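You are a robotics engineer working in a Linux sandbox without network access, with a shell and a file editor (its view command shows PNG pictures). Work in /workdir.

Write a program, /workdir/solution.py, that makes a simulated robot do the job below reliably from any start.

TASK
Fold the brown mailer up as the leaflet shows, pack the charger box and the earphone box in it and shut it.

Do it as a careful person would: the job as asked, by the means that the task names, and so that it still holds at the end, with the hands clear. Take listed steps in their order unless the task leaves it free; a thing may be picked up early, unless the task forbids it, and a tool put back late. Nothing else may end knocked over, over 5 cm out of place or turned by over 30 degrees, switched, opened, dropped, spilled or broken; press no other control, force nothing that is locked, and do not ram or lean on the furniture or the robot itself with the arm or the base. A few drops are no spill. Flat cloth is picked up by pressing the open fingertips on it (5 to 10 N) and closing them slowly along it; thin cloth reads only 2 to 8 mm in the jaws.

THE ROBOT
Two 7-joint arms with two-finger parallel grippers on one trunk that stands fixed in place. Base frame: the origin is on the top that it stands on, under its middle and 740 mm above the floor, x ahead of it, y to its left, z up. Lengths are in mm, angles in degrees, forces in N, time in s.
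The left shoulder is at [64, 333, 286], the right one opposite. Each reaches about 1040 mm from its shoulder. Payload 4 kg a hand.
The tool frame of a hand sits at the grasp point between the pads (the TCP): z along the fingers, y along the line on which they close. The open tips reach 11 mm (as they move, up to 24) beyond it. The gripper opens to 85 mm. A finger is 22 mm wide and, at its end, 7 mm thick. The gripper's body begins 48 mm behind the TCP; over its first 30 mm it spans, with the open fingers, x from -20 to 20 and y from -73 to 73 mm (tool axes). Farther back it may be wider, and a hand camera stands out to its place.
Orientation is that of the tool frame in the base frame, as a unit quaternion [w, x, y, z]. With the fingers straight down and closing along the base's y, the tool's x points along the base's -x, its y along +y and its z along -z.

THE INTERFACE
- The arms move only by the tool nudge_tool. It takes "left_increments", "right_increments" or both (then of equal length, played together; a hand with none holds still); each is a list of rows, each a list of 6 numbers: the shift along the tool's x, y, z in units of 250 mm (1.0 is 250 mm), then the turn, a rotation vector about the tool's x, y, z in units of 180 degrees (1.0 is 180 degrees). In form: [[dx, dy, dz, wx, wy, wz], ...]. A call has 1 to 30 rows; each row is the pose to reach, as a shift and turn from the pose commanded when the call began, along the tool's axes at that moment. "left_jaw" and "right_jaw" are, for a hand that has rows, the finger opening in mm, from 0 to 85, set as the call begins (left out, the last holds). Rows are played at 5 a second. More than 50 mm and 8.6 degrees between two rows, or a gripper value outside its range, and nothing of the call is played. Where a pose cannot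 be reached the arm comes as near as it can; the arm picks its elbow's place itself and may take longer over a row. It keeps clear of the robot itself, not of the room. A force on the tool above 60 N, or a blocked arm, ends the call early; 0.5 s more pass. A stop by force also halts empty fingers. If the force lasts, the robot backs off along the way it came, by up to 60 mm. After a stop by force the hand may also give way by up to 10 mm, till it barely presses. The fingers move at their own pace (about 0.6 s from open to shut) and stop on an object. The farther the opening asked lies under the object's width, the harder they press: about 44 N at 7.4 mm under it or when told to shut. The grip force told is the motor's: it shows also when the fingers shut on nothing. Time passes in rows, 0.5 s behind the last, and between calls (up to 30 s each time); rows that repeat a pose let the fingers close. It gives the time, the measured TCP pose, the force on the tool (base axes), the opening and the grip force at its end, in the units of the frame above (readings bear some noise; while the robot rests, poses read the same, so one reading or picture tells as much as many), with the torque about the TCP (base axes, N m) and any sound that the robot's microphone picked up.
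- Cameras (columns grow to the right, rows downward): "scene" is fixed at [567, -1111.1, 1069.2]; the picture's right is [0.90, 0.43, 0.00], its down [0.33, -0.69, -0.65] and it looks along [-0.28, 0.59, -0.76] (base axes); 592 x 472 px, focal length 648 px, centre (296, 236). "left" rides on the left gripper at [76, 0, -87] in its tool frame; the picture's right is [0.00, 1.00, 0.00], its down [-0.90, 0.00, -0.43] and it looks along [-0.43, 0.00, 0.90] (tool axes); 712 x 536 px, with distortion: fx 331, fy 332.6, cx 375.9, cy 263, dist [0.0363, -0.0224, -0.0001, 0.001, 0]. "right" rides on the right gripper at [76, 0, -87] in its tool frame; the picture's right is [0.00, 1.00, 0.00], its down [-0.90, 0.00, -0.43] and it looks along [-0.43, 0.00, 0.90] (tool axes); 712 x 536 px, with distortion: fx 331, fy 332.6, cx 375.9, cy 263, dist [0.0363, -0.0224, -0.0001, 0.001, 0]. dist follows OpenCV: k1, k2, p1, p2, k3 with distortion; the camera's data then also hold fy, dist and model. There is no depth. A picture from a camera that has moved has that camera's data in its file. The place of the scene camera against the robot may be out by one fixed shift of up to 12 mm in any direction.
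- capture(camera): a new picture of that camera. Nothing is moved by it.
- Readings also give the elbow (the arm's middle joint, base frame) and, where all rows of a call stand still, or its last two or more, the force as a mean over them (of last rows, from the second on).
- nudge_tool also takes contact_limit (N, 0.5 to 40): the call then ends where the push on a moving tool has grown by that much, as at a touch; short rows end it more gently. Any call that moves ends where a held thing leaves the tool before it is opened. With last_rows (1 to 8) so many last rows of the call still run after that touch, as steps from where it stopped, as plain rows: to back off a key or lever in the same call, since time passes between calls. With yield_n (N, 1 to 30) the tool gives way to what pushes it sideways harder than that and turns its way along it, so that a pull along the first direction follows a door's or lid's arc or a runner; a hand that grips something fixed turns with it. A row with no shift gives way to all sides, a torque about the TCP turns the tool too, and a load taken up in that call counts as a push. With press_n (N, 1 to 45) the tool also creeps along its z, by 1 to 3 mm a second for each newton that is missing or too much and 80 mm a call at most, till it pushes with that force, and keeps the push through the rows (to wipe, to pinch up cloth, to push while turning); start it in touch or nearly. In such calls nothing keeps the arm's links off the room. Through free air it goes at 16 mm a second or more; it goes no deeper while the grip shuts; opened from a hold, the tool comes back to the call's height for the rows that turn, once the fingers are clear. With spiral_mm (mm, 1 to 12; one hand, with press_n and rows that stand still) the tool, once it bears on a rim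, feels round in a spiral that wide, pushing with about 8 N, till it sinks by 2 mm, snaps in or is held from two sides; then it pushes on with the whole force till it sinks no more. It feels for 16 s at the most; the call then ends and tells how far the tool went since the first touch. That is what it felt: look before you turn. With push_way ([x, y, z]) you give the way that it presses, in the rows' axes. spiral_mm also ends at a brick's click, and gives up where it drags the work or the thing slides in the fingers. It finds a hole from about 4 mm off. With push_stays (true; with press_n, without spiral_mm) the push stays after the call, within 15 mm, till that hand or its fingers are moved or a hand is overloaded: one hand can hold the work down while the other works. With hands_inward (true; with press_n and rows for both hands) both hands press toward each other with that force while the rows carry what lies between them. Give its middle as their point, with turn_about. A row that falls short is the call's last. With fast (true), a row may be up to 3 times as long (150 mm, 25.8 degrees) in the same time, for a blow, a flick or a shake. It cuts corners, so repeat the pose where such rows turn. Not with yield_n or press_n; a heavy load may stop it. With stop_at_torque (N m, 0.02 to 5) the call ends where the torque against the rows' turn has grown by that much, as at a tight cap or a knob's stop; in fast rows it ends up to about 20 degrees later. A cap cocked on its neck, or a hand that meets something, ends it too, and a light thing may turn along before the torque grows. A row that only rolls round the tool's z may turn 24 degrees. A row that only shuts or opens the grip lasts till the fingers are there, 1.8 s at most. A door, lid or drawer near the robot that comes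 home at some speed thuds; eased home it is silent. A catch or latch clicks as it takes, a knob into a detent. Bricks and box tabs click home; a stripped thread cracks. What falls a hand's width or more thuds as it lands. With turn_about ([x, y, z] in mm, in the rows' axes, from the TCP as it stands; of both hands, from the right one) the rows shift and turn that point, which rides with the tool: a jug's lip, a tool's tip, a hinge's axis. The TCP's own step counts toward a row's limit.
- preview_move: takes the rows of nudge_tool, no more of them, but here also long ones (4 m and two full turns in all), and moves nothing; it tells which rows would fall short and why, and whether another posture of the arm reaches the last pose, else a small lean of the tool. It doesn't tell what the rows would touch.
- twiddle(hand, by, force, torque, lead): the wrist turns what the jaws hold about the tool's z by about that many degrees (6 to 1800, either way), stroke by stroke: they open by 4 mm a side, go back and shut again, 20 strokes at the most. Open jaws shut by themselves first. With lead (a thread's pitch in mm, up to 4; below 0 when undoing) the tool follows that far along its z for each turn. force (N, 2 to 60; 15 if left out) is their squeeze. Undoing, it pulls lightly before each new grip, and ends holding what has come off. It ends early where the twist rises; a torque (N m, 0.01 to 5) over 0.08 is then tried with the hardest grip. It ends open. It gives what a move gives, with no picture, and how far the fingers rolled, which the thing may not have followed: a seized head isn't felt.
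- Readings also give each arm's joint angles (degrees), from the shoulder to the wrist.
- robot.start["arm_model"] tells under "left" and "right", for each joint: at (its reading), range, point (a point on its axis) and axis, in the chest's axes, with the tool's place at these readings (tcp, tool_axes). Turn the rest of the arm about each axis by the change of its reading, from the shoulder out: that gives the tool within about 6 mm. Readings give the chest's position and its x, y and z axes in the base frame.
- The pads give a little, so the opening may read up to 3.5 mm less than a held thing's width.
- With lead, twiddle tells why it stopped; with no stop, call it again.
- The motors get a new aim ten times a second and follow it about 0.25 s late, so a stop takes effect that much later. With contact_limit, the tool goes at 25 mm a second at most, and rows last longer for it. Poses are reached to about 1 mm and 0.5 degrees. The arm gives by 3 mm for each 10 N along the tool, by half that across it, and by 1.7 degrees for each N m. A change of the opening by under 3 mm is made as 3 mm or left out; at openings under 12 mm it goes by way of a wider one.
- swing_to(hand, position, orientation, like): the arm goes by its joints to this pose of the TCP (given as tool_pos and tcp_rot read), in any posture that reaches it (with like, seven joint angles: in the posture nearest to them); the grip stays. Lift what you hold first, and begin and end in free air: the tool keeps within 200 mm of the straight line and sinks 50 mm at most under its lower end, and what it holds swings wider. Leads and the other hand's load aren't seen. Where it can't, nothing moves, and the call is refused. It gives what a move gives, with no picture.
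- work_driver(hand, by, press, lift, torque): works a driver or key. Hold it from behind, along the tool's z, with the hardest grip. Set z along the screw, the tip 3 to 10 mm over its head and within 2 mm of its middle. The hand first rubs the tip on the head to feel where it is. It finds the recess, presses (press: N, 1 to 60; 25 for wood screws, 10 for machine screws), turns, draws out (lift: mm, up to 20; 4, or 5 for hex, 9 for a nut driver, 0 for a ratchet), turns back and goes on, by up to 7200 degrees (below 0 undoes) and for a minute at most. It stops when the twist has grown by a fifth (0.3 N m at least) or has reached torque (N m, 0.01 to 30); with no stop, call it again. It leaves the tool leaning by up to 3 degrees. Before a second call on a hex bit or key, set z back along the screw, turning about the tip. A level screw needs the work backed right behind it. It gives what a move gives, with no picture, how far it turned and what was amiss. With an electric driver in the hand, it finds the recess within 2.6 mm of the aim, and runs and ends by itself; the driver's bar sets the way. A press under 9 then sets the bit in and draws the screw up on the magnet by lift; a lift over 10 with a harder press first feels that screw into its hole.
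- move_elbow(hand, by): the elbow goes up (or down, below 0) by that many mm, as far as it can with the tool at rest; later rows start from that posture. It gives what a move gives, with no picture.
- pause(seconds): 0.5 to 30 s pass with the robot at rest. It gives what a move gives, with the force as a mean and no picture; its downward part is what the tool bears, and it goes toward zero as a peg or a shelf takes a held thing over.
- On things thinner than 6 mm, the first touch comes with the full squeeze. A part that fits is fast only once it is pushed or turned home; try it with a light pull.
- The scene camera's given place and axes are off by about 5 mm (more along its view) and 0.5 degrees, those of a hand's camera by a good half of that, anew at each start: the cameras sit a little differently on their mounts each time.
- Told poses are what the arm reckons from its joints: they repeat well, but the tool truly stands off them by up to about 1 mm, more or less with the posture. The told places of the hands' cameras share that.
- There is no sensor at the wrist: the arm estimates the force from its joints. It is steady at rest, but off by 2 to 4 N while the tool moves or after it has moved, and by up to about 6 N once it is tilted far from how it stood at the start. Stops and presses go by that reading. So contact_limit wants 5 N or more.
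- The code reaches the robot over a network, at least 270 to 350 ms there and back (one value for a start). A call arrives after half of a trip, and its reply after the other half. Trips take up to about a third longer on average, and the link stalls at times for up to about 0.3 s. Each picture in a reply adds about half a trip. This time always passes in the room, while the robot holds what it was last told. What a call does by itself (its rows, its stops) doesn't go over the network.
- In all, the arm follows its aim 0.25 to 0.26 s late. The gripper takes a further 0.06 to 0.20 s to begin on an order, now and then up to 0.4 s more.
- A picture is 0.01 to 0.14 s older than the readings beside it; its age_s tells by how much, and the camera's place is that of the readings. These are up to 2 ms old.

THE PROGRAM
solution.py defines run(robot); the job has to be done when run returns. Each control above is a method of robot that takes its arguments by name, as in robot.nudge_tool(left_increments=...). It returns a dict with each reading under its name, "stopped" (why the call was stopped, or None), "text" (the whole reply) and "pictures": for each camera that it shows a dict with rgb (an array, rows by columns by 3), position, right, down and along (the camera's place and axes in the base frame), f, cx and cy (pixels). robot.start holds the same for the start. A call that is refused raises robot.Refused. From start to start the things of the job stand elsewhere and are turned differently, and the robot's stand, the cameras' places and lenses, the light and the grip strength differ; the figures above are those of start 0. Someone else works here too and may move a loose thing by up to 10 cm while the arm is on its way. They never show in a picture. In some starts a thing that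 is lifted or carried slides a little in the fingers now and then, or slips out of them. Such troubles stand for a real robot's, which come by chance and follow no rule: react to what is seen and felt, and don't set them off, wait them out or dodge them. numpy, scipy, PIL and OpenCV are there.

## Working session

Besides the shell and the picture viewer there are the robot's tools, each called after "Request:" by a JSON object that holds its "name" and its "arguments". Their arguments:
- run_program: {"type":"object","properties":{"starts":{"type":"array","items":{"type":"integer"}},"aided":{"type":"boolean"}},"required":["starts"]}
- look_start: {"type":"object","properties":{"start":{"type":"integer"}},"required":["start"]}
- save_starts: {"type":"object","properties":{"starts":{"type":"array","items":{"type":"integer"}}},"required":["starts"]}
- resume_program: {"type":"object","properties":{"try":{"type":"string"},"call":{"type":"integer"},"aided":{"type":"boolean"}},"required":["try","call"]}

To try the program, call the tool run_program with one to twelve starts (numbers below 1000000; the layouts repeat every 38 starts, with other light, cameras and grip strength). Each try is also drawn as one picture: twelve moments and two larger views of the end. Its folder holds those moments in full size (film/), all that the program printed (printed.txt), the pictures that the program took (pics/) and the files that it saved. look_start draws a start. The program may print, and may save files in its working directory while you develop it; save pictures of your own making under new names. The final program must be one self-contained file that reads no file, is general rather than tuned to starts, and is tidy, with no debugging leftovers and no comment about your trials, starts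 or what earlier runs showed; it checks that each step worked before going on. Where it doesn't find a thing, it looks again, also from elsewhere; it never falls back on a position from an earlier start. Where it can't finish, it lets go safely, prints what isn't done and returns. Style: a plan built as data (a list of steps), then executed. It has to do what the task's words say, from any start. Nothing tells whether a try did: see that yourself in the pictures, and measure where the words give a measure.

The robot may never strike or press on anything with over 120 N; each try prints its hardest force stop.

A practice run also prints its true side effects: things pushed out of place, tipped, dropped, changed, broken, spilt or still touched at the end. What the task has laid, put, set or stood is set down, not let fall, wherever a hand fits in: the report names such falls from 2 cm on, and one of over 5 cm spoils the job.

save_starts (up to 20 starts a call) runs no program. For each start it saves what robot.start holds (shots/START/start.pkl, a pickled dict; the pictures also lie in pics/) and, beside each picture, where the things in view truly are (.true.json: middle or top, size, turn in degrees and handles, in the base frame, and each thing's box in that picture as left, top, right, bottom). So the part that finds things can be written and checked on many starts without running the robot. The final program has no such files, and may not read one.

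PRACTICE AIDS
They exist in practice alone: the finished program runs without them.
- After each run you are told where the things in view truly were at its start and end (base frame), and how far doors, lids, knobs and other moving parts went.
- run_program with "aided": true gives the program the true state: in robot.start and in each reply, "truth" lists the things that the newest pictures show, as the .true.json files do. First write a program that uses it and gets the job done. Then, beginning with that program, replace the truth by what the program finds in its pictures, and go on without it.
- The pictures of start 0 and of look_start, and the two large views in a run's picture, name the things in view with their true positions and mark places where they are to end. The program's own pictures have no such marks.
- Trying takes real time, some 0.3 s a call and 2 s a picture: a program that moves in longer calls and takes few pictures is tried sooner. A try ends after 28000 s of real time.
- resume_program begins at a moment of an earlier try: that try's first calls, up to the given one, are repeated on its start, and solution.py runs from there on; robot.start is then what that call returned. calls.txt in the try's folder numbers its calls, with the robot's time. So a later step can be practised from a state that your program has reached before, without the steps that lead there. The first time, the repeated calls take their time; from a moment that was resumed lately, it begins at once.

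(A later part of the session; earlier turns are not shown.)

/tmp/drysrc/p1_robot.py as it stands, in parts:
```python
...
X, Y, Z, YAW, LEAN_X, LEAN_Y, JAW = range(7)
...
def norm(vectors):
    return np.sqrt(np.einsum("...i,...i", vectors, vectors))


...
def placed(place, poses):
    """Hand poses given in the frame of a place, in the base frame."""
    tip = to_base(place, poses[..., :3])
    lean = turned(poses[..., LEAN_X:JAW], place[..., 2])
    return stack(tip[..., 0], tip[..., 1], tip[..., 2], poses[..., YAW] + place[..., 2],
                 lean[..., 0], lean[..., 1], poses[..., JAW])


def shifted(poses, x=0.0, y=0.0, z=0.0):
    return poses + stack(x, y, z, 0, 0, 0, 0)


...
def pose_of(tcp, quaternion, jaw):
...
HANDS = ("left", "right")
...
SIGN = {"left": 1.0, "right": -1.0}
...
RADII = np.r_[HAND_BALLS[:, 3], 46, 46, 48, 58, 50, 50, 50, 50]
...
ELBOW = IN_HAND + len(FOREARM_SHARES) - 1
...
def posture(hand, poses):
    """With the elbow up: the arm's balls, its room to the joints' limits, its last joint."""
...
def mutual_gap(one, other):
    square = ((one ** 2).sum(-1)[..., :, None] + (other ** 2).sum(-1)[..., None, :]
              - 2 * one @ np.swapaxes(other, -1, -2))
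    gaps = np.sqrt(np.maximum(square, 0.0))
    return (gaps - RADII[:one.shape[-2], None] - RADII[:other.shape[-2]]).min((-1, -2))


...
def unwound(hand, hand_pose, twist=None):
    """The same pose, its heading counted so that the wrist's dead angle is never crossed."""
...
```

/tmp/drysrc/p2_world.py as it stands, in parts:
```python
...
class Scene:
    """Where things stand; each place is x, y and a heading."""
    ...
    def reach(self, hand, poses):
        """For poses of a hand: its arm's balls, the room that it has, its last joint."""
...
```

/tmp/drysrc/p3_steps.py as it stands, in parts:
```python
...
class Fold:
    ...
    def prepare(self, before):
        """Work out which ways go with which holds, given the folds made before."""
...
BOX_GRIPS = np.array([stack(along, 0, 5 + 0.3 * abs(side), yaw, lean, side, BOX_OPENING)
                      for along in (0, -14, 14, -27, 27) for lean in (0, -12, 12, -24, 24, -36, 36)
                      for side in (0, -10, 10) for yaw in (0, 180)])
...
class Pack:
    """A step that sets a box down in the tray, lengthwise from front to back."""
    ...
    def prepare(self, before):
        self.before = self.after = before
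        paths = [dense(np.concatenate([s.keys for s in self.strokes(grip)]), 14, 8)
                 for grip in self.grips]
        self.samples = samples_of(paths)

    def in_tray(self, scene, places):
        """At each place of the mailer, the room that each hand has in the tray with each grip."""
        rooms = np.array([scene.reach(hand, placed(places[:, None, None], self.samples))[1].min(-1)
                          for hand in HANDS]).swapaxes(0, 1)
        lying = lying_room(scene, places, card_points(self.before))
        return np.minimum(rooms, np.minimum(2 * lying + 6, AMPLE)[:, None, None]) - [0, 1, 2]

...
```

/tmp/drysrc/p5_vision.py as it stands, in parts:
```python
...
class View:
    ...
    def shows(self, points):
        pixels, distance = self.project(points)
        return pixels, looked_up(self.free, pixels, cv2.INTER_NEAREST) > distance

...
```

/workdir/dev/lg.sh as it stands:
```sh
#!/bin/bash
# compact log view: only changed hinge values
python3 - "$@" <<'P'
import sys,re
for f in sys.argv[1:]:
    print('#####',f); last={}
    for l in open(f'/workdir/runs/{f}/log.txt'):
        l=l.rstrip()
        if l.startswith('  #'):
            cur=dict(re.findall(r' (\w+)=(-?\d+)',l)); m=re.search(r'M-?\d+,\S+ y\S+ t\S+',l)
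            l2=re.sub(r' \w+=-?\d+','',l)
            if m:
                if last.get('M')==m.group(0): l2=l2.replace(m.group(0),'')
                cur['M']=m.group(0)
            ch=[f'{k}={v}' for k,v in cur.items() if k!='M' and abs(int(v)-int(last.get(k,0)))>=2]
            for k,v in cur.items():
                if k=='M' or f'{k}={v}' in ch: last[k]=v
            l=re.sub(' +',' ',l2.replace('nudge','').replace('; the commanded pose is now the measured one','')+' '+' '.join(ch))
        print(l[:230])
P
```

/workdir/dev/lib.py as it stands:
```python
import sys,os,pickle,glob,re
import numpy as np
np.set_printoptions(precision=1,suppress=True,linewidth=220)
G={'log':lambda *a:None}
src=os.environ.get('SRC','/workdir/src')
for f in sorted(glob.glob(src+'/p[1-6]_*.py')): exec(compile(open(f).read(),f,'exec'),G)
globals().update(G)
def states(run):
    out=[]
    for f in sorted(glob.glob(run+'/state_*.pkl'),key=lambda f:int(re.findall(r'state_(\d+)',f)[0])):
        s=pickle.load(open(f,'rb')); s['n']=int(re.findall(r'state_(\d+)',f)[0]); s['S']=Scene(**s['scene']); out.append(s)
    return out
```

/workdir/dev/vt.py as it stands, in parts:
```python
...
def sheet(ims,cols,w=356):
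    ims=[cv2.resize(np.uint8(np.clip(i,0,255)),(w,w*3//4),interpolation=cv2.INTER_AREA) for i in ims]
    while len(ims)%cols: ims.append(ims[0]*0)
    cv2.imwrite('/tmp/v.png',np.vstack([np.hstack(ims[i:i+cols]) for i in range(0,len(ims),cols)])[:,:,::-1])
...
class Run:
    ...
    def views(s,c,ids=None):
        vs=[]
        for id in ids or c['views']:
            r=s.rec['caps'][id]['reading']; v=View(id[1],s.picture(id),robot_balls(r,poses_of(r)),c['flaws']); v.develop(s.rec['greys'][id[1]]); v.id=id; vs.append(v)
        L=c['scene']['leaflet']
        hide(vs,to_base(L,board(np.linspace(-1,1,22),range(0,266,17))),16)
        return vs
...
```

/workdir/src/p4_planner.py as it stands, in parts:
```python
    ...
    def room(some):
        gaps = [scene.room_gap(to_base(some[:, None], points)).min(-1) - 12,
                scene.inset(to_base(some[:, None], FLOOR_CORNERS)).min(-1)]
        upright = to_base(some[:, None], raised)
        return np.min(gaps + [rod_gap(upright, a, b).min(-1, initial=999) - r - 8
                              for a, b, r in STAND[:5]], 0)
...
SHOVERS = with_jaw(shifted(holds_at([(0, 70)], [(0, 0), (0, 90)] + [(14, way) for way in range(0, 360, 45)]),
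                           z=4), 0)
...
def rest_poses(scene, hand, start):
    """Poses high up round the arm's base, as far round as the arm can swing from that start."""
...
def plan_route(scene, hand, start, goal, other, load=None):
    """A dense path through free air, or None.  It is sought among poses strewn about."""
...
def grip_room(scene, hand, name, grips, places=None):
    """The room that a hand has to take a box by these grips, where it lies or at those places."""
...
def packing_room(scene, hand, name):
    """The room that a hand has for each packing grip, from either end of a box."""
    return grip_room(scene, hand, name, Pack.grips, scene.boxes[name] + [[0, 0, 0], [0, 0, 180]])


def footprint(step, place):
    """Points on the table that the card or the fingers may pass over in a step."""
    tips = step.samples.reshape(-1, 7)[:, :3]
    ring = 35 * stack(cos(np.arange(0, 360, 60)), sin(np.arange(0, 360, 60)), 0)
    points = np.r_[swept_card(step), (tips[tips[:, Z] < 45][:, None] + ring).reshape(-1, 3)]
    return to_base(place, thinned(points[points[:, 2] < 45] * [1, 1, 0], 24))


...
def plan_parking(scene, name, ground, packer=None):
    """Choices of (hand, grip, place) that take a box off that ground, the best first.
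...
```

```bash
cd /workdir; ls runs/051_start166/pics | tail -8; python3 - <<'E'
from PIL import Image
import glob
fs=sorted(glob.glob('/workdir/runs/051_start166/pics/*.png'))
sel=[f for f in fs if any(k in f for k in ('right','left'))][-5:]
print(sel)
W=Image.new('RGB',(712*2,536*2))
for i,f in enumerate([sel[0],sel[1],sel[3],sel[4]]): W.paste(Image.open(f),(712*(i%2),536*(i//2)))
W.save('/tmp/a.png')
E
for r in runs/051_start1{60,67,68,69,70} runs/049_start1{16,18,20,24,26,27,43,46}; do echo $r; grep "truly" $r/log.txt | tr '\n' ' '; echo; dev/lg.sh ${r#runs/} | awk '/== shut/,0' | awk '/^ work/,/pause/' | cut -c1-150 | tail -n +3; done
```

```text
470_left.json
470_left.png
471_right.json
471_right.png
480_scene.json
480_scene.png
481_right.json
481_right.png
['/workdir/runs/051_start166/pics/457_right.png', '/workdir/runs/051_start166/pics/463_right.png', '/workdir/runs/051_start166/pics/470_left.png', '/workdir/runs/051_start166/pics/471_right.png', '/workdir/runs/051_start166/pics/481_right.png']
runs/051_start160
   truly [47.6  5.5] [13.  0.]    truly [-25.5   6.1] [12.  0.] 
 #429 1008s L20 g61.6 l[1 3 3] r[0 -4 0] M235,-124,2 y150 t0 B=91 Lid=54 T=114
 #430 1012s L13 g60.8 l[0 1 8] r[1 -1 0] M253,-97,2 y151 t0 lag[-0.3 1.6 -4.7] Lid=85 T=93
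   short 5.3
 #431 1013s L1 g60.0 l[-1 1 12] r[1 -2 0] lag[-0.1 2. -6.4] Lid=91 T=88
   short 1.7
 #432 1014s L1 g60.5 l[-2 2 15] r[1 -1 0] lag[-0. 2.2 -7.8] 
   short 1.4
 #433 1015s L1 g60.8 l[-2 2 17] r[1 -1 0] lag[ 0. 2.4 -9.1] 
 #434 1031s pause l[-2 2 17] r[1 -1 0] M253,-98,2 y151 t0 
runs/051_start167
   truly [239. 236.] [10.  0.]    truly [44.  6.] [13.  0.]    truly [-27.   7.] [12.  0.] 
 #405 970s R20 g61.9 l[-3 0 -1] r[2 -1 1] M355,-318,2 y90 t0 lag[-1.8 1. -0.9] B=91 Lid=55 T=112
 #406 974s R13 g60.0 l[-1 -1 -3] r[-2 -1 5] M389,-317,2 y88 t0 lag[-0. 2. -1.6] Lid=90 Rt=92 T=88
   short 2.0
 #407 975s R1 g60.4 l[-1 -1 -2] r[-3 -1 8] lag[-0. 2. -2.9] 
   short 1.4
 #408 976s R1 g60.8 l[-1 -1 -2] r[-3 0 11] lag[-0. 1.9 -3.9] 
   short 0.8
 #409 977s R1 g61.2 l[-1 -1 -2] r[-4 0 12] lag[ 0. 1.7 -4.6] 
 #410 993s pause l[-1 -1 -2] r[-4 0 12] 
runs/051_start168
   truly [45.3  5.7] [13.  0.]    truly [-26.7   4.2] [12.  0.] 
 #394 930s R20 g60.0 l[-4 3 0] r[2 -2 4] M317,282,2 y60 t0 lag[-1.2 1.5 -1.1] B=91 Lid=53 T=115
 #395 934s R13 g61.2 l[-3 3 0] r[2 -1 10] M349,267,2 y59 t0 lag[-2.7 0.1 -6.9] Lid=82 Lt=92 Rt=92 T=96
   short 6.9
 #396 936s R1 g60.0 l[-3 2 0] r[0 0 3] stopped in row 1 (right hand): the held thing left the tool Lid=91 T=88
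 #397 937s R1 g60.8 l[-3 3 0] r[1 -1 10] lag[-2.3 -0.3 -7.4] 
   short 0.5
 #398 953s pause l[-3 2 0] r[1 -1 10] 
runs/051_start169
   truly [47.1  6.2] [13.  0.]    truly [-24.9   3.4] [12.  0.] 
 #436 1048s R21 g60.9 l[-3 3 0] r[1 -2 3] M238,-199,2 y31 t0 lag[-1.5 1.5 -1. ] B=91 Lid=53 T=116
 #437 1051s R13 g60.0 l[-3 0 0] r[1 -1 3] M256,-227,2 y30 t0 lag[-2.2 -0. -3.4] Lid=89 Lt=92 T=90
   short 3.4
 #438 1052s R1 g60.9 l[-3 0 0] r[0 0 10] lag[-2.6 0.4 -4. ] Lid=91 T=88
   short 0.5
 #439 1068s pause l[-3 0 0] r[0 0 10] 
runs/051_start170
   truly [44.9  4.8] [13.  0.]    truly [-27.1   4.5] [12.  0.] 
 #386 890s R20 g60.7 l[1 4 -1] r[2 -1 5] M358,-319,2 y90 t0 lag[-2.7 0.4 -1.8] B=91 Lid=54 T=111
 #387 893s R13 g60.3 l[3 2 -1] r[-2 0 1] M391,-318,2 y88 t0 stopped in row 12 (right hand): the held thing left the tool Lid=76 T=100
 #388 894s R2 g60.3 l[3 2 -1] r[0 0 4] lag[-0.1 0. -1.9] Lid=90 T=89
   short 1.3
 #389 895s R1 g60.3 l[3 2 -1] r[0 1 5] lag[-0.7 0. -2.4] 
   short 0.5
 #390 911s pause l[3 2 -1] r[0 0 5] 
runs/049_start116
   truly [ 412. -154.] [10.  0.]    truly [ 412. -154.] [10.  0.]    truly [46.  5.] [13.  0.]    truly [-26.   7.] [12.  0.] 
 #418 1006s R20 g60.0 l[-2 1 1] r[2 -4 2] M318,280,2 y60 t0 lag[-2.5 2.1 0.2] B=91 Lid=56 T=108
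 #419 1009s R13 g59.2 l[0 0 0] r[0 0 3] M344,268,2 y58 t0 lag[-0.5 -0.6 -1.7] Lid=89 T=89
   short 2.0
 #420 1010s R1 g59.6 l[0 0 0] r[0 -1 5] lag[-0.2 -0.8 -3.4] 
   short 1.6
 #421 1012s R1 g60.0 l[0 0 0] r[0 -2 7] lag[-0.3 -0.6 -4.7] 
   short 1.2
 #422 1013s R1 g60.0 l[0 0 0] r[0 -2 8] lag[-0.5 -0.6 -5.5] Lid=91
 #423 1028s pause l[0 0 0] r[0 -2 8] 
runs/049_start118
   truly [46.4  3.7] [13.  0.]    truly [-26.3   5.6] [12.  0.] 
 #413 977s L20 g61.2 l[1 4 3] r[-3 -3 1] M240,-120,2 y150 t0 B=91 Lid=54 T=109
 #414 981s L13 g66.8 l[-6 3 39] r[-2 -1 1] M256,-97,2 y152 t0 lag[ 3.1 9.1 -23.9] Lid=59 T=100
   short 25.3
 #415 982s L4 g60.8 l[0 3 6] r[-1 -1 1] M257,-96,2 y152 t0 stopped in row 4 (left hand): the force on the tool passed its limit at 62 N (the readings 
 #416 998s pause l[0 3 6] r[-1 -1 1] M257,-97,2 y152 t0 
 work
 #438 1042s L3 g58.8 l[0 2 0] r[0 -1 2] 
 #439 1045s L13 g59.2 l[1 4 2] r[0 -3 2] M258,7,2 y170 t0 Lid=55 T=111
 #440 1049s L13 g58.8 l[0 2 5] r[0 -1 2] M263,33,2 y174 t0 lag[-1. -0.3 -2. ] Lid=90 T=89
   short 1.4
 #441 1050s L1 g59.2 l[-1 2 7] r[0 -1 2] lag[-1.1 -0.1 -3.2] 
   short 1.2
 #442 1051s L1 g59.2 l[-1 2 10] r[0 -1 2] lag[-1. -0.1 -4.1] 
   short 0.9
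 #443 1052s L1 g59.6 l[-2 2 12] r[0 -1 2] lag[-1. 0.3 -4.5] 
 #444 1068s pause l[-1 2 12] r[0 -1 2] 
runs/049_start120
   truly [43.1  5.3] [13.  0.]    truly [-27.8   8.2] [12.  0.] 
 #427 1014s L20 g61.7 l[0 2 3] r[0 -1 0] M238,-122,2 y150 t0 B=91 Lid=54 T=113
 #428 1017s L13 g61.2 l[1 -1 5] r[0 0 0] M253,-100,2 y153 t0 lag[ 1.1 2.1 -2.4] Lid=88 T=91
   short 2.6
 #429 1019s L1 g61.2 l[0 0 9] r[0 0 0] lag[ 1.2 2. -3.7] Lid=90 T=88
   short 1.2
 #430 1020s L1 g61.7 l[-1 0 11] r[0 0 0] lag[ 1.1 2. -4.7] 
   short 1.0
 #431 1021s L1 g61.7 l[-1 0 13] r[1 0 0] lag[ 1.1 2. -5.5] 
 #432 1037s pause l[-1 0 13] r[1 0 0] 
runs/049_start124
   truly [45.1  4.2] [13.  0.]    truly [-26.9   4.5] [12.  0.] 
 #403 944s R20 g60.1 l[-3 0 1] r[2 0 4] M354,-319,2 y91 t0 lag[-2.1 1.4 -1.1] B=91 Lid=54 T=106
 #404 948s R13 g59.1 l[-1 0 1] r[1 0 3] M375,-318,2 y86 t0 lag[ 0.3 1.1 -1.1] Lid=89 T=89
   short 1.2
 #405 949s R1 g59.1 l[-1 0 1] r[0 -1 3] Lid=91
   short -0.1
 #406 964s pause l[-1 0 1] r[0 -1 3] 
runs/049_start126
   truly [ 366.5 -716.8] [10.  0.]    truly [ 366.5 -716.8] [10.  0.]    truly [ 366.5 -716.8] [10.  0.]    truly [ 366.5 -716.8] [10.  0.]    truly [ 366.5 -716.8] [10.  0.]    truly [ 366.5 -716.8] [10.  0.]    truly [45.4  5.4] [13.  0.]    truly [-28.2   6.8] [12.  0.] 
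 #439 1015s L20 g62.1 l[2 0 2] r[-2 -1 1] M238,-120,2 y150 t0 lag[-1. 0.4 -1.5] B=91 Lid=52 T=110
 #440 1019s L13 g63.9 l[2 1 11] r[0 0 1] M255,-96,2 y152 t0 lag[-0.7 2.6 -8.9] Lid=77 T=100
   short 8.8
 #441 1020s L2 g62.3 l[0 0 13] r[0 0 1] M253,-98,2 y151 t0 lag[-0.3 2.9 -7.4] Lid=91 T=88
   short -1.4
 #442 1036s pause l[0 0 13] r[0 0 1] M253,-99,2 y151 t0 
runs/049_start127
   truly [46.9  5.2] [13.  0.]    truly [-25.7   5.6] [12.  0.] 
 #437 1001s L20 g61.2 l[4 2 0] r[-3 -1 1] M357,-240,2 y119 t0 lag[-1.9 -1.7 -1.1] B=91 Lid=54 T=106
 #438 1004s L13 g60.3 l[2 0 0] r[-1 -1 1] M374,-234,2 y124 t0 Lid=90 T=89
   short 1.1
 #439 1005s L1 g60.3 l[1 0 0] r[-1 -1 0] 
   short 0.1
 #440 1021s pause l[1 0 0] r[-1 -1 0] 
runs/049_start143
   truly [45.  6.] [13.  0.]    truly [-27.   5.] [12.  0.] 
 #418 990s R20 g60.8 l[-4 0 1] r[2 0 5] M317,-281,2 y90 t0 lag[-2.5 -0.3 -2.1] Lid=53 T=106
 #419 994s R13 g59.2 l[-2 0 1] r[0 0 3] M341,-281,2 y87 t0 lag[-1.3 -0.3 -1.7] Lid=89 Lw=89 T=89
   short 1.4
 #420 995s R1 g59.2 l[-2 0 1] r[0 0 3] lag[-0.4 -0.3 -1.9] Lid=91
   short 0.4
 #421 1011s pause l[-2 0 1] r[0 0 3] 
runs/049_start146
   truly [46.9  5.2] [13.  0.]    truly [-25.5   7.8] [12.  0.] 
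 #414 970s R21 g60.9 l[-2 3 -1] r[1 -5 3] M234,4,2 y31 t0 B=91 Lid=56 T=108
 #415 973s R13 g59.8 l[-2 1 -1] r[1 0 3] M244,-8,2 y26 t0 Lid=91 T=88
   short 0.2
 #416 989s pause l[-2 1 -1] r[0 -1 3] 
```

View /tmp/a.png

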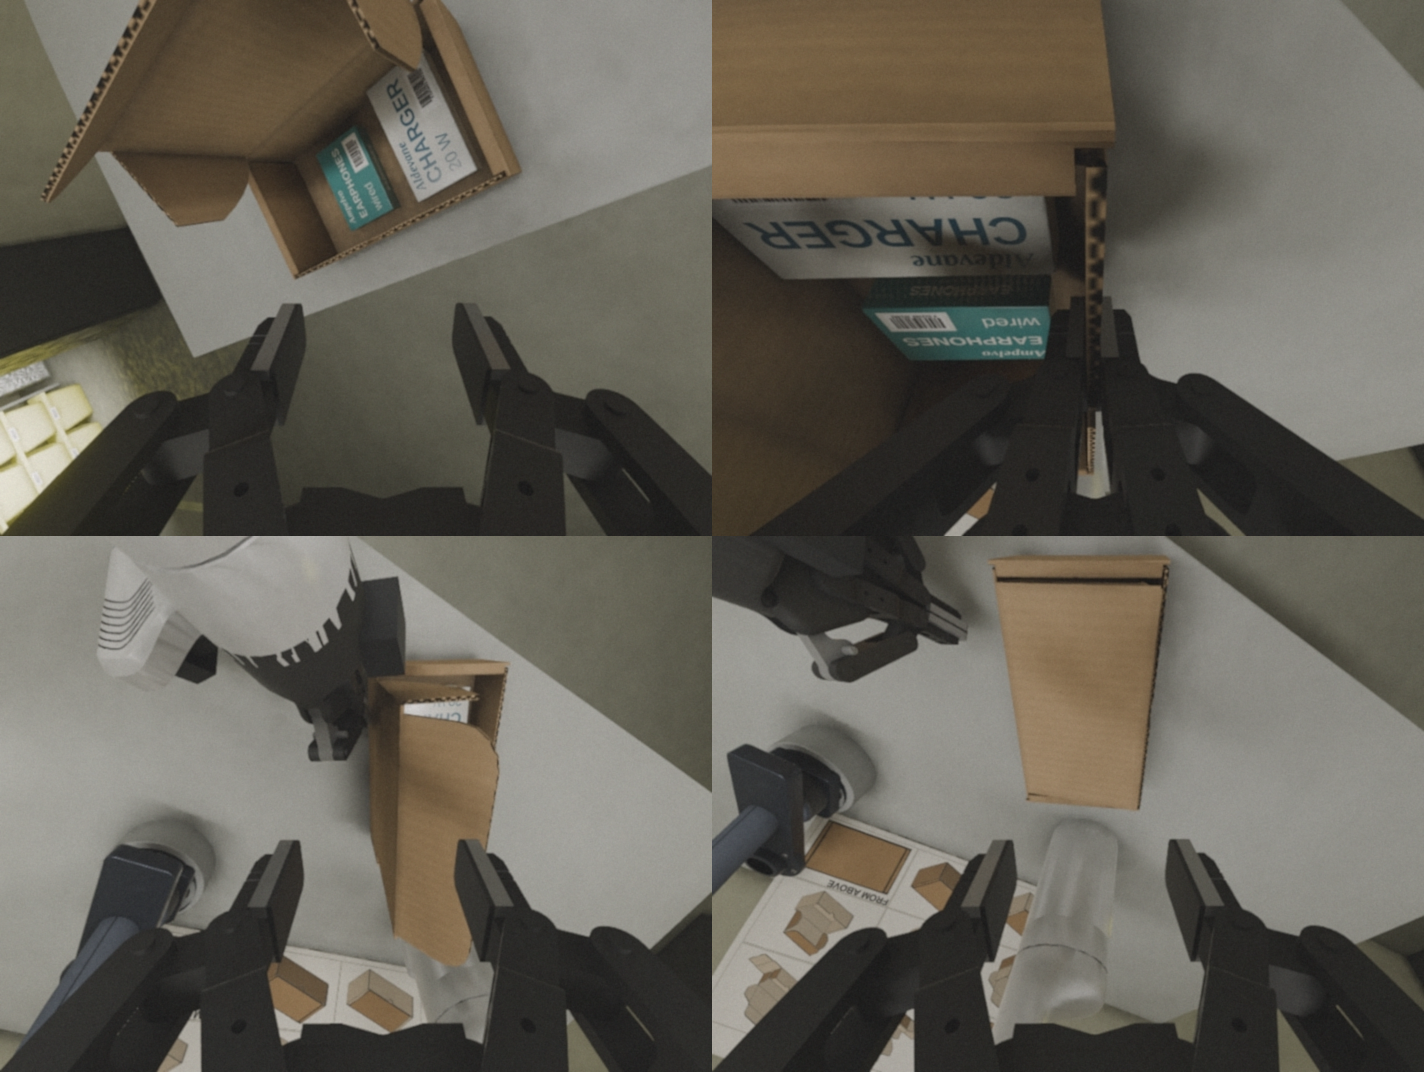

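```bash
cd /workdir; grep -n "earphone\|^== \|HALT" runs/051_start153/log.txt | grep -v "   box" | head -50 | cut -c1-200; cat > /tmp/e153.py <<'E'
exec(open('/workdir/dev/lib.py').read())
st=states('/workdir/runs/051_start153'); s=st[-1]; S=s['S']; print(s['steps'],S.boxes,S.mailer,S.table,S.leaflet)
step=Pack("earphone box",-26); step.prepare(S.folds)
name=step.name
print(step.in_tray(S,S.mailer[None]))
for h in HANDS:
    g=grip_room(S,h,name,BOX_GRIPS); print(h,np.sort(g)[::-1][:8],BOX_GRIPS[g.argmax()],packing_room(S,h,name))
ch=plan_parking(S,name,footprint(step,S.mailer),'right'); print(ch)
E
python3 /tmp/e153.py
```

```text
17:   found earphone box [  64.  -313.7   52. ] err [ -93.  -562.7   12. ] z,tilt [9. 0.] in mailer [450.2 142.7]
20:== front wall
32:HALT the right hand didn't get hold of the charger box
87:== flap
130:== lid
154:== back wall
182:== right back ear
202:== right front ear
220:== right outer wall
226:HALT the left hand didn't get through: the left hand couldn't reach that far
264:== right inner wall
297:== left back ear
316:== left front ear
334:== left outer wall
361:== left inner wall
392:== left wing
412:== right wing
430:== charger box
460:== earphone box
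463:HALT the earphone box couldn't be taken where it lay
467:HALT the earphone box couldn't be taken where it lay
471:HALT the earphone box couldn't be taken where it lay
475:HALT the earphone box couldn't be taken where it lay
479:HALT the earphone box couldn't be taken where it lay
483:HALT the earphone box couldn't be taken where it lay
487:HALT the earphone box couldn't be taken where it lay
491:HALT the earphone box couldn't be taken where it lay
495:HALT the earphone box couldn't be taken where it lay
499:HALT the earphone box couldn't be taken where it lay
505:END {'mailer': array([ 272., -317.,   90.]), 'folds': {'floor': 0.0, 'front wall': 89.7, 'back wall': 89.6, 'lid': -1.2, 'flap': 43.9, 'left front ear': 89.5, 'left back ear': 89.5, 'left wing': 9
['earphone box', 'shut'] {'earphone box': array([  64. , -313.7,   52. ])} [ 272.8 -317.4   89.6] [   1.6 -177.8   89.7] [-201.8 -294.1  107.3]
[[[-79.6 -88.1 -72.6]
  [ 30.   29.   28. ]]]
left [-12.6 -12.9 -15.5 -20.5 -21.6 -21.6 -23.2 -23.3] [27.  0.  8.  0. 36. 10. 74.] [[-51.6 -45.6 -57.8]
 [-37.6 -51.5 -71.9]]
right [-12.6 -12.9 -15.5 -23.3 -23.5 -23.5 -23.7 -25.2] [27.  0.  8.  0. 36. 10. 74.] [[ -91.3  -74.7 -110.6]
 [-121.5 -105.2 -140. ]]
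[]
```

```bash
cd /workdir; ls runs/051_start155/; grep -n "BODY" runs/051_start155/log.txt | head -3; sed -n 60,85p runs/051_start155/calls.txt | cut -c1-300; cat > /tmp/e155.py <<'E'
exec(open('/workdir/dev/lib.py').read())
R=pickle.load(open('/workdir/runs/051_start155/rec.pkl','rb'))
for k,c in R['caps'].items():
    if k[1]=='scene' and 60<k[0]<95:
        r=c['reading']; P={h:pose_of(r[h+'_tool_pos'],r[h+'_tcp_rot'],r[h+'_finger_gap']) for h in HANDS}
        B={h:posture(h,P[h])[0] for h in HANDS}; Gp=norm(B['left'][:,None]-B['right'])-RADII[:,None]-RADII
        print(k,Gp.min(),np.unravel_index(Gp.argmin(),Gp.shape))
        for h in HANDS: print('   ',h,P[h],r[h+'_joint angles'],B[h][ELBOW],r[h+'_elbow'])
E
python3 /tmp/e155.py
```

```text
calls.txt
costs.pkl
film
film.png
log.txt
pics
printed.txt
rec.pkl
solution.py
state_26.pkl
60 166.3 s nudge_tool
61 168.3 s nudge_tool
62 169.6 s nudge_tool
63 171.9 s nudge_tool
64 175.1 s nudge_tool
65 175.5 s capture
66 175.9 s capture
67 176.4 s capture
68 178.2 s nudge_tool
69 180.0 s nudge_tool
70 182.4 s nudge_tool
71 185.0 s nudge_tool
72 188.0 s nudge_tool
73 188.3 s capture
74 188.8 s capture
75 193.8 s nudge_tool
76 194.9 s nudge_tool
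77 195.9 s nudge_tool
78 196.9 s nudge_tool
79 198.0 s nudge_tool
80 200.8 s nudge_tool
81 201.1 s capture
82 201.6 s capture
83 206.3 s nudge_tool
84 207.3 s nudge_tool
85 208.3 s nudge_tool
(65, 'scene') 37.902883342514286 (np.int64(26), np.int64(19))
    left [312.5  42.   47.9  -5.8  -2.2 -19.7   0. ] [60.3, 40.1, 2.1, 101.4, 13.0, 55.2, -61.7] [199.3  97.4 608.1] [199.0, 96.9, 608.1]
    right [149.6  88.    3.2 143.9 -12.7   8.9  45.4] [81.3, 45.2, -10.1, 101.5, 28.2, 46.3, 33.0] [ 70.1 -35.6 586.8] [111.0, -36.9, 582.8]
(73, 'scene') 43.16549318208257 (np.int64(14), np.int64(2))
    left [307.7  12.1  89.4  -6.3  -2.2 -19.8   0. ] [61.0, 38.2, -0.3, 94.6, 12.8, 64.3, -62.3] [184.4 101.4 616.9] [190.8, 105.0, 617.0]
    right [ 201.3   41.4  157.  -149.9  -29.7   -0.6   44.2] [87.2, 22.1, -8.3, 115.2, 42.3, 53.7, 86.2] [  49.6 -175.4  677.4] [73.0, -173.0, 676.1]
(81, 'scene') 42.463076820157696 (np.int64(14), np.int64(1))
    left [307.9  12.3  89.5  -6.3  -2.2 -19.8   0. ] [61.0, 38.2, -0.3, 94.6, 12.8, 64.3, -62.3] [184.5 101.6 617. ] [190.8, 104.8, 617.1]
    right [209.3  18.4 144.4 179.5 -30.    0.7  44.2] [89.1, 21.8, -4.6, 119.2, 42.6, 50.6, 55.1] [  52.  -175.9  677.7] [68.1, -175.0, 676.9]
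(89, 'scene') 42.89821580731004 (np.int64(14), np.int64(1))
    left [307.9  12.3  89.4  -6.3  -2.2 -19.7   0. ] [61.0, 38.2, -0.3, 94.6, 12.8, 64.3, -62.3] [184.5 102.  617.3] [190.9, 105.0, 617.0]
    right [208.8  20.9 145.6 179.9 -30.2   0.1  44.2] [88.1, 21.7, -6.2, 119.2, 43.6, 50.9, 54.2] [  51.5 -177.   678.1] [71.1, -175.0, 677.0]
```

```bash
cd /workdir; cat > /tmp/e155.py <<'E'
exec(open('/workdir/dev/lib.py').read())
R=pickle.load(open('/workdir/runs/051_start155/rec.pkl','rb'))
def P_(r): return {h:unwound(h,pose_of(r[h+'_tool_pos'],r[h+'_tcp_rot'],r[h+'_finger_gap']),SIGN[h]*r[h+'_joint angles'][6]) for h in HANDS}
def gap(l,r):
    Gp=norm(posture('left',l)[0][:,None]-posture('right',r)[0])-RADII[:,None]-RADII
    o=np.argsort(Gp,None)[:4]; return [(round(Gp.flat[k]),tuple(map(int,np.unravel_index(k,Gp.shape)))) for k in o]
P=P_(R['caps'][(65,'scene')]['reading'])
for dz,dx in ((0,0),(-36,0),(-47,-6)): print(gap(shifted(P['left'],x=dx,z=dz),P['right']))
P=P_(R['caps'][(73,'scene')]['reading'])
c=[c for c in R['calls'] if c['kind']=='see' and c['views'][0][0]==73][0]; S=Scene(**c['scene'])
stroke=np.array([90,30.,0])
starts=placed(S.mailer,SHOVERS); paths=np.array([shifted(starts,*(share*stroke[:2])) for share in np.linspace(0,1,5)])
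rooms=np.array([np.minimum(S.reach(h,paths)[1].min(0),70) for h in HANDS]); index,choice=np.unravel_index((rooms-norm(starts[:,LEAN_X:JAW])).argmax(),rooms.shape); print(index,starts[choice])
hand='right'; other=posture('left',paths[:,choice])[0]
rests=rest_poses(S,hand,P[hand]); balls,room,_=S.reach(hand,rests); apart=mutual_gap(balls[:,None],other).min(-1)
merit=3*np.minimum(room,30)+6*np.minimum(apart,35)+np.minimum(apart,90)-0.1*norm((rests-P[hand])[:,:4])
for index in [k for k in np.argsort(-merit) if room[k]>5][:5]:
    route=plan_route(S,hand,P[hand],rests[index],posture('left',P['left'])[0])
    if route is not None: break
for k,p in enumerate(route): print(k+1,p,gap(P['left'],p))
E
python3 /tmp/e155.py; grep -h "BODY" runs/051*/log.txt | cut -c1-600; grep -h "the arm would meet\|near the" runs/051*/log.txt runs/049*/log.txt | grep -o "(row.*\|(arm near[^)]*)" | sed 's/row [0-9]*//; s/short by.*//' | sort | uniq -c
```

```text
[(38, (26, 19)), (47, (27, 19)), (51, (25, 20)), (53, (26, 20))]
[(29, (26, 19)), (40, (25, 20)), (43, (27, 19)), (46, (26, 20))]
[(26, (26, 19)), (36, (25, 20)), (41, (27, 19)), (44, (26, 20))]
0 [ 99.5  33.4   4.9 353.9  13.9  -1.5   0. ]
1 [204.   33.2 160.  203.  -28.5  -0.5  44.2] [(37, (14, 0)), (38, (14, 1)), (39, (14, 2)), (50, (14, 3))]
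2 [206.8  24.9 163.  195.9 -27.3  -0.5  44.2] [(32, (14, 0)), (33, (14, 1)), (36, (14, 2)), (50, (14, 3))]
3 [209.5  16.7 166.1 188.9 -26.   -0.5  44.2] [(28, (14, 0)), (29, (14, 1)), (35, (14, 2)), (50, (14, 3))]
4 [212.2   8.4 169.1 181.8 -24.8  -0.5  44.2] [(25, (14, 0)), (27, (14, 1)), (35, (14, 2)), (49, (14, 5))]
5 [215.    0.2 172.2 174.7 -23.5  -0.4  44.2] [(23, (14, 0)), (26, (14, 1)), (36, (14, 2)), (38, (14, 5))]
6 [217.7  -8.  175.2 167.6 -22.3  -0.4  44.2] [(23, (14, 0)), (26, (14, 1)), (27, (14, 5)), (31, (14, 6))]
7 [220.4 -16.3 178.3 160.5 -21.1  -0.4  44.2] [(16, (14, 5)), (20, (14, 6)), (23, (14, 0)), (27, (14, 1))]
8 [223.1 -24.5 181.3 153.4 -19.8  -0.4  44.2] [(5, (14, 5)), (11, (14, 6)), (22, (17, 14)), (24, (14, 0))]
9 [225.9 -32.8 184.4 146.3 -18.6  -0.3  44.2] [(-5, (14, 5)), (3, (14, 6)), (16, (17, 14)), (19, (14, 7))]
10 [228.6 -41.  187.4 139.2 -17.3  -0.3  44.2] [(-14, (14, 5)), (-3, (14, 6)), (13, (17, 14)), (13, (15, 5))]
11 [231.3 -49.3 190.4 132.1 -16.1  -0.3  44.2] [(-17, (14, 5)), (-5, (14, 6)), (6, (15, 5)), (6, (15, 6))]
12 [234.1 -57.5 193.5 125.1 -14.9  -0.3  44.2] [(-13, (14, 5)), (-3, (16, 8)), (-3, (16, 7)), (-1, (14, 6))]
13 [236.8 -65.8 196.5 118.  -13.6  -0.3  44.2] [(-12, (16, 8)), (-12, (16, 7)), (-7, (17, 8)), (-4, (14, 5))]
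14 [239.5 -74.  199.6 110.9 -12.4  -0.2  44.2] [(-19, (17, 8)), (-18, (16, 8)), (-17, (16, 7)), (-6, (17, 9))]
15 [242.3 -82.2 202.6 103.8 -11.2  -0.2  44.2] [(-27, (17, 8)), (-18, (16, 7)), (-17, (16, 8)), (-11, (17, 9))]
16 [245.  -90.5 205.7  96.7  -9.9  -0.2  44.2] [(-29, (17, 8)), (-14, (16, 7)), (-14, (17, 9)), (-12, (16, 8))]
17 [247.7 -98.7 208.7  89.6  -8.7  -0.2  44.2] [(-24, (17, 8)), (-16, (19, 16)), (-14, (18, 15)), (-13, (20, 17))]
18 [ 250.5 -107.   211.7   82.5   -7.4   -0.1   44.2] [(-22, (19, 16)), (-18, (18, 15)), (-14, (17, 8)), (-13, (19, 15))]
19 [ 253.2 -115.2  214.8   75.4   -6.2   -0.1   44.2] [(-29, (19, 13)), (-28, (19, 16)), (-22, (18, 13)), (-20, (18, 15))]
20 [ 255.9 -123.5  217.8   68.4   -5.    -0.1   44.2] [(-47, (19, 13)), (-32, (19, 16)), (-29, (18, 13)), (-28, (18, 11))]
21 [ 258.6 -131.7  220.9   61.3   -3.7   -0.1   44.2] [(-64, (19, 13)), (-40, (18, 11)), (-40, (18, 10)), (-34, (19, 16))]
22 [ 261.4 -140.   223.9   54.2   -2.5   -0.    44.2] [(-63, (19, 13)), (-53, (18, 10)), (-45, (18, 11)), (-42, (19, 12))]
23 [ 264.1 -148.2  227.    47.1   -1.2   -0.    44.2] [(-59, (19, 12)), (-47, (18, 10)), (-46, (19, 13)), (-36, (18, 11))]
24 [ 266.8 -156.4  230.    40.     0.     0.    44.2] [(-73, (19, 12)), (-30, (18, 10)), (-29, (19, 13)), (-28, (19, 16))]
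   BODY mutual 54.29168846546051 (np.int64(18), np.int64(27)) stand [np.float64(15.612292449907144), np.float64(206.1548465540685)] [(array([ 120.4, -245.1,   76.4,   -3.8,   12.8,   -1.1,    0. ]), array([ 75. ,  50.2,  -3.7,  69.3, -10.5,  64.8, -68.8]), array([-16.3,  -3.5,   1.1])), (array([ 342.4, -433.1,  399.6,   59.9,    0.1,   -0.1,   85.2]), array([12.9, -2.9, 31.4, 87.6,  1.5, 95. , 78.4]), array([ 5. , 14.1,  0.8]))]
     52 (: the arm would meet the other arm; 
      6 (: the arm would meet the robot's body; 
      2 (arm near the other arm)
```

```bash
cd /workdir; sed -n 1,19p runs/051_start153/log.txt | cut -c1-260; sed -n 220,240p runs/051_start153/log.txt | cut -c1-330; cat dev/vt.py | head -50
```

```text
  #1 5s nudge L21 g85.2R21 g85.2 l[0 -1 0] r[0 0 1] M203,-221,2 y78 t0  
  #2 9s nudge L18 g85.2R18 g85.2 l[0 -1 0] r[0 0 0] M203,-221,2 y78 t0  
  #6 14s nudge L14 g85.2R14 g85.2 l[-1 0 -2] r[-1 0 -1] M203,-221,2 y78 t0  
  #10 21s nudge L9 g85.2 l[0 0 0] r[-1 0 -1] M203,-221,2 y78 t0  
   view left [ 240.4 -117.2  242.7   30.    21.2   21.2   85. ]
  #12 26s nudge L20 g85.2 l[1 -1 1] r[-1 0 -1] M203,-221,2 y78 t0  
  #13 27s nudge L1 g85.2 l[1 -2 1] r[-1 0 -1] M203,-221,2 y78 t0  
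  #14 29s move_  l[1 0 0] r[-1 0 0] M203,-221,2 y78 t0   left hand out of reach, approached as far as the arm can: row 1
   view left [ 249.5 -107.   233.7 -119.9   21.1   21.2   85. ]
  #16 33s nudge L13 g85.2 l[1 -2 -1] r[-1 0 0] M203,-221,2 y78 t0   lag[-1.4 -0.3  0.5]
  #17 36s nudge R8 g85.2 l[0 -2 -1] r[0 0 1] M203,-221,2 y78 t0   lag[ 1.3  0.8 -0.5]
   view right [ 277.9 -210.9  242.7   -0.2   30.3   -0.2   85. ]
  #19 41s nudge R18 g85.2 l[1 -2 -1] r[0 0 0] M203,-221,2 y78 t0   lag[-0.4  0.3  1.6]
   view right [154.4 -80.1 240.  120.2  -0.4  30.2  85. ]
calibrated [ 203.  -222.4   77.8] [0.2 0.3 0.1] 0.77 {'scene': array([-1. , -3.3,  2.2,  0.2, -0.2, -0. ]), 'left': array([-1. , -0.6, -0.2,  0.1,  0.1,  0. ]), 'right': array([-2. ,  2.7, -0.7, -0.2, -0.1,  0.2])}
   box earphone box [86. 85. 70. 75. 74. 69. 27. 27. 27. 72. 73. 27. 25. 25. 25. 31. 88. 25.] 0.63 [1.8 1.  2.7]
   found earphone box [  64.  -313.7   52. ] err [ -93.  -562.7   12. ] z,tilt [9. 0.] in mailer [450.2 142.7]
   box charger box [122.  73. 122.  92. 104.  69.  48.  56.  46.  51.  46.  39.  48.  50.  49.  46.  50.  49.] 0.74 [0.1 0.2 0.3]
   found charger box [ 239.5 -521.4  160.8] err [-0.5 -1.4 -0.2] z,tilt [10.  0.] in mailer [-284.8  -98.4]
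== right outer wall
   at call 191
  #192 473s nudge R1 g34.0 l[2 -1 -2] r[-2 0 0] M280,117,2 y-2 t0 B=83 F=87 Lbe=-30 Lfe=-12 Rbe=87 Rfe=87  
  #193 475s nudge R6 g34.0 l[2 -1 -2] r[0 -1 0] M280,117,2 y-2 t0 B=83 F=87 Lbe=-30 Lfe=-12 Rbe=87 Rfe=87 T=44  
   drag right [  0.  -56.5  26.    0.   24.    0.   34. ] [ 280. -320.   90.]
  #194 478s nudge L8 g0.0 l[2 -1 -1] r[0 -1 0] M280,117,2 y-2 t0 B=83 F=87 Lbe=-30 Lfe=-12 Rfe=87 T=44   left hand out of reach, approached as far as the arm can: row 7 (row 7: the arm would meet the other arm; short by 25.0 mm and 6.0 degrees)
HALT the left hand didn't get through: the left hand couldn't reach that far
  #195 480s nudge L6 g0.0 l[0 -2 -1] r[0 -1 0] M280,117,2 y-2 t0 B=83 F=87 Lbe=-30 Lfe=-12 Rbe=87 Rfe=87 T=44  
   view left [350.5 145.  309.7 -90.   15.   -0.    0. ]
   see [196, 197] 0.1s 0.74 n365 lead99 err [-0.2 -0.   0.3] 
   drag right [  0.  -56.5  26.    0.   24.    0.   34. ] [ 280. -320.   90.]
  #198 484s nudge L3 g0.0 l[1 -2 0] r[0 -1 0] M280,117,2 y-2 t0 B=83 F=87 Lbe=-30 Lfe=-12 Rbe=87 Rfe=87 T=44  
  #199 489s nudge R21 g34.0 l[1 -2 0] r[-2 0 0] M280,117,2 y-2 t0 B=83 F=87 Lfe=-12 Rbe=87 Rfe=87 T=44  
  #200 491s nudge R5 g34.0 l[1 -2 0] r[-1 0 0] M280,117,2 y-2 t0 B=83 F=87 Lfe=-12 Rbe=87 Rfe=87 T=44  
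  #201 493s nudge R5 g34.0 l[1 -2 0] r[0 -1 0] M280,117,2 y-2 t0 B=83 F=87 Lbe=-30 Lfe=-12 Rbe=87 Rfe=87 T=44  
  #202 494s nudge R1 g2.9 l[1 -2 0] r[0 -1 0] M280,118,2 y-2 t0 B=83 F=89 Lbe=-30 Lfe=-12 Rbe=87 Rfe=87 T=44  
  #203 500s nudge R24 g3.1 l[1 -2 0] r[-1 1 9] M280,-317,2 y90 t0 B=83 F=90 Lbe=-30 Lfe=-12 Rbe=87 Rfe=87   lag[-0.4 -1.4  0.6]
   see [204, 205] 0.1s 0.76 n140 lead99 err [ 0.1 -1.2 -0.4] 
  #206 504s nudge R1 g34.0 l[1 -2 0] r[-1 -1 0] M279,-318,2 y90 t0 B=83 F=87 Lbe=-30 Lfe=-12 Rbe=87 Rfe=87 T=44  
  #207 506s nudge R6 g34.0 l[1 -2 0] r[-1 0 0] M279,-318,2 y90 t0 B=83 F=87 Lfe=-12 Rbe=87 Rfe=87 T=44   lag[-0.2 -0.   2.6]
 room 17.7 left hold [-52.  -56.5  26.  180.  -36.   -0.   34. ] way [135.  34. 128. -90.  28.   0.   0.]
import sys,time,pickle,json,glob
for f in ('p1_robot','p2_world','p3_steps','p4_planner','p5_vision'): exec(open(f'/workdir/src/{f}.py').read())
np.set_printoptions(precision=1,suppress=True,linewidth=200)
def log(*a): print(*a)
KS=(38,39,40,41,42,43,45,46,48,49,51,53)
def poses_of(r): return {h:pose_of(r[h+'_tool_pos'],r[h+'_tcp_rot'],r[h+'_finger_gap']) for h in HANDS}
def survey_views(k):
    data,truth=pickle.load(open(f'/workdir/runs/041_start{k}/data.pkl','rb'))
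    flaws={c:np.zeros(6) for c in CAMERAS}
    views=[View(c,p,robot_balls(r,poses_of(r)),flaws) for c,p,r in data]
    for c in CAMERAS:
        w=plain_grey([v for v in views if v.camera==c])
        for v in views:
            if v.camera==c: v.develop(w); v.white=w
    return views,{n:np.array([*t['centre'][:2],t['yaw']]) for n,t in truth.items() if 'centre' in t and 'yaw' in t}
def sheet(ims,cols,w=356):
    ims=[cv2.resize(np.uint8(np.clip(i,0,255)),(w,w*3//4),interpolation=cv2.INTER_AREA) for i in ims]
    while len(ims)%cols: ims.append(ims[0]*0)
    cv2.imwrite('/tmp/v.png',np.vstack([np.hstack(ims[i:i+cols]) for i in range(0,len(ims),cols)])[:,:,::-1])
def draw(v,shape,state,im=None,col=(0,255,255)):
    im=np.ascontiguousarray(np.uint8(np.clip(v.rgb*1.3,0,255))) if im is None else im
    P=shape.edges(state)[0]; px,ok=v.shows(P); ok&=shape.open_to(state,v.position)
    for p in px[ok]: cv2.circle(im,tuple(np.int32(np.round(p*8))),8,col,-1,cv2.LINE_AA,3)
    return im
def perr(a,b,mod=360): return None if a is None or b is None else np.r_[a[:2]-b[:2],(a[2]-b[2]+mod/2)%mod-mod/2]

from PIL import Image
class Run:
    def __init__(s,name):
        s.dir=f'/workdir/runs/{name}'; s.rec=pickle.load(open(s.dir+'/rec.pkl','rb')); s.calls=s.rec['calls']
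        ids=sorted(s.rec['caps']); files=sorted(glob.glob(s.dir+'/pics/*.png'),key=lambda f:(int(f.split('/')[-1].split('_')[0]),f))
        s.files={i:f[:-4] for i,f in zip(ids,files)}; assert all(f.endswith(i[1]) for i,f in s.files.items())
    def picture(s,id):
        f=s.files[id]; p=json.load(open(f+'.json')); p['rgb']=np.array(Image.open(f+'.png').convert('RGB')); return p
    def views(s,c,ids=None):
        vs=[]
        for id in ids or c['views']:
            r=s.rec['caps'][id]['reading']; v=View(id[1],s.picture(id),robot_balls(r,poses_of(r)),c['flaws']); v.develop(s.rec['greys'][id[1]]); v.id=id; vs.append(v)
        L=c['scene']['leaflet']
        hide(vs,to_base(L,board(np.linspace(-1,1,22),range(0,266,17))),16)
        return vs
def tstate(c): return np.r_[c['truth']['mailer'],[c['truth']['folds'][n] for n in NAMES]]

def overlay(v,state,w=520,h=400,shape=None,reach=3):
    shape=shape or MAILER
    P=shape.edges(state)[0]; px=v.project(P)[0]
    rows,found,normals,scale,cl=matches(v,shape,state,reach); rim=shape.sight(state,v.position)[1].any(-1)[rows]
    q=px[rows] if len(rows)>5 else np.array([[0,0],v.rgb.shape[1::-1]])
    lo=q.min(0)-12; hi=q.max(0)+12; k=min(w/(hi-lo)[0],h/(hi-lo)[1]); o=(lo+hi)/2-np.array([w,h])/2/k
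    im=cv2.warpAffine(np.uint8(np.clip(v.rgb*(150/np.percentile(v.rgb,70)),0,255)),np.array([[k,0,-k*o[0]],[0,k,-k*o[1]]]),(w,h),flags=cv2.INTER_CUBIC)
```

```bash
cd /workdir; grep -l BODY runs/051*/log.txt runs/049*/log.txt; grep -B6 -A5 "BODY" runs/051*/log.txt | cut -c1-260; grep -c HALT runs/051*/log.txt; grep -h HALT runs/051_start1{53,60,66,67,68,69,70}/log.txt | sort | uniq -c; cat /tmp/d4.py
```

```text
runs/051_start169/log.txt
runs/051_start169/log.txt-   found charger box [ 267.5 -618.8   10. ] err [-0.5  0.2  0. ] z,tilt [10.  0.] in mailer [-335.7 -109.7]
runs/051_start169/log.txt-== front wall
runs/051_start169/log.txt-   at call 21
runs/051_start169/log.txt-   shove [90.  0.  0.]
runs/051_start169/log.txt-  #22 80s nudge R13 g85.2 l[-1 -1 1] r[0 0 0] M188,-275,2 y85 t0  
runs/051_start169/log.txt-  #23 83s nudge L9 g0.0 l[-1 1 1] r[0 0 0] M188,-275,2 y85 t0   left hand out of reach, approached as far as the arm can: row 9 (row 9: the arm would meet the robot's body; short by 29.0 mm and 1.0 degrees)
runs/051_start169/log.txt:   BODY mutual 54.29168846546051 (np.int64(18), np.int64(27)) stand [np.float64(15.612292449907144), np.float64(206.1548465540685)] [(array([ 120.4, -245.1,   76.4,   -3.8,   12.8,   -1.1,    0. ]), array([ 75. ,  50.2,  -3.7,  69.3, 
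runs/051_start169/log.txt-HALT the left hand didn't get through: the left hand couldn't reach that far
runs/051_start169/log.txt-  #24 85s nudge L6 g0.0 l[-1 0 1] r[0 0 0] M188,-275,2 y85 t0  
runs/051_start169/log.txt-   view left [ 230.2 -181.4  242.8   30.    20.9   21.2    0. ]
runs/051_start169/log.txt-   see [25, 26] 0.1s 0.82 n364 lead99 err [-0.7 -1.6  0.4] 
runs/051_start169/log.txt-   shove [90.  0.  0.]
runs/051_start153/log.txt:12
runs/051_start155/log.txt:10
runs/051_start160/log.txt:2
runs/051_start161/log.txt:14
runs/051_start166/log.txt:3
runs/051_start167/log.txt:0
runs/051_start168/log.txt:0
runs/051_start169/log.txt:2
runs/051_start170/log.txt:0
runs/051_start171/log.txt:20
     10 HALT the earphone box couldn't be taken where it lay
      1 HALT the left hand didn't get hold of the charger box
      6 HALT the left hand didn't get through: the left hand couldn't reach that far
      1 HALT the right hand didn't get hold of the charger box
      1 HALT the right hand didn't get through: stopped in row 14 (right hand): the held thing left the tool; the commanded pose is now the measured one
import sys; sys.argv=['x',sys.argv[1]]
src=open('/workdir/dev/fake.py').read().split("if __name__")[0]; exec(src)
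k=int(sys.argv[1]); L=LAY[k]; sc=Scene(L['table'],L['leaflet'],L['brown mailer'].copy()); print(sc)
steps=make_plan(sc); C=pickle.load(open(f'/tmp/outlook_{k}.pkl','rb'))
for s in steps:
    c=C[s.name]; print(s.name,np.isfinite(c).sum(),c.min().round(),GRID[c.argmin()])
for step in steps:
    sc.folds=step.before; r=step.rooms(sc,sc.mailer[None])[0]; print(step.name,r,sc.mailer)
    if handles(sc.folds) and r<ENOUGH:
        legs=plan_drag(sc,C[step.name]); sc.mailer=legs[-1][2][-1]
```

```bash
cd /workdir; cat > /tmp/e.py <<'E'
exec(open('/workdir/dev/vt.py').read())
R=Run('051_start153'); c=[c for c in R.calls if c['kind']=='box'][0]; vs=R.views(c); print(c['name'],c['truth']['boxes'])
ims=[]
for v in vs:
    im=np.ascontiguousarray(np.uint8(np.clip(v.rgb*1.2,0,255)))
    for p,col in (((64,-313.7,18),(255,0,0)),((157,249,18),(0,255,0))):
        px,ok=v.shows(np.array([p],float)); cv2.circle(im,tuple(np.int32(px[0])),26,col,3 if ok[0] else 1)
    ims.append(im)
sheet(ims,4,320)
E
python3 /tmp/e.py
```

```text
earphone box {'charger box': array([ 240., -520.,  161.,   10.,    0.]), 'earphone box': array([ 157.,  249., -140.,    9.,    0.])}
```

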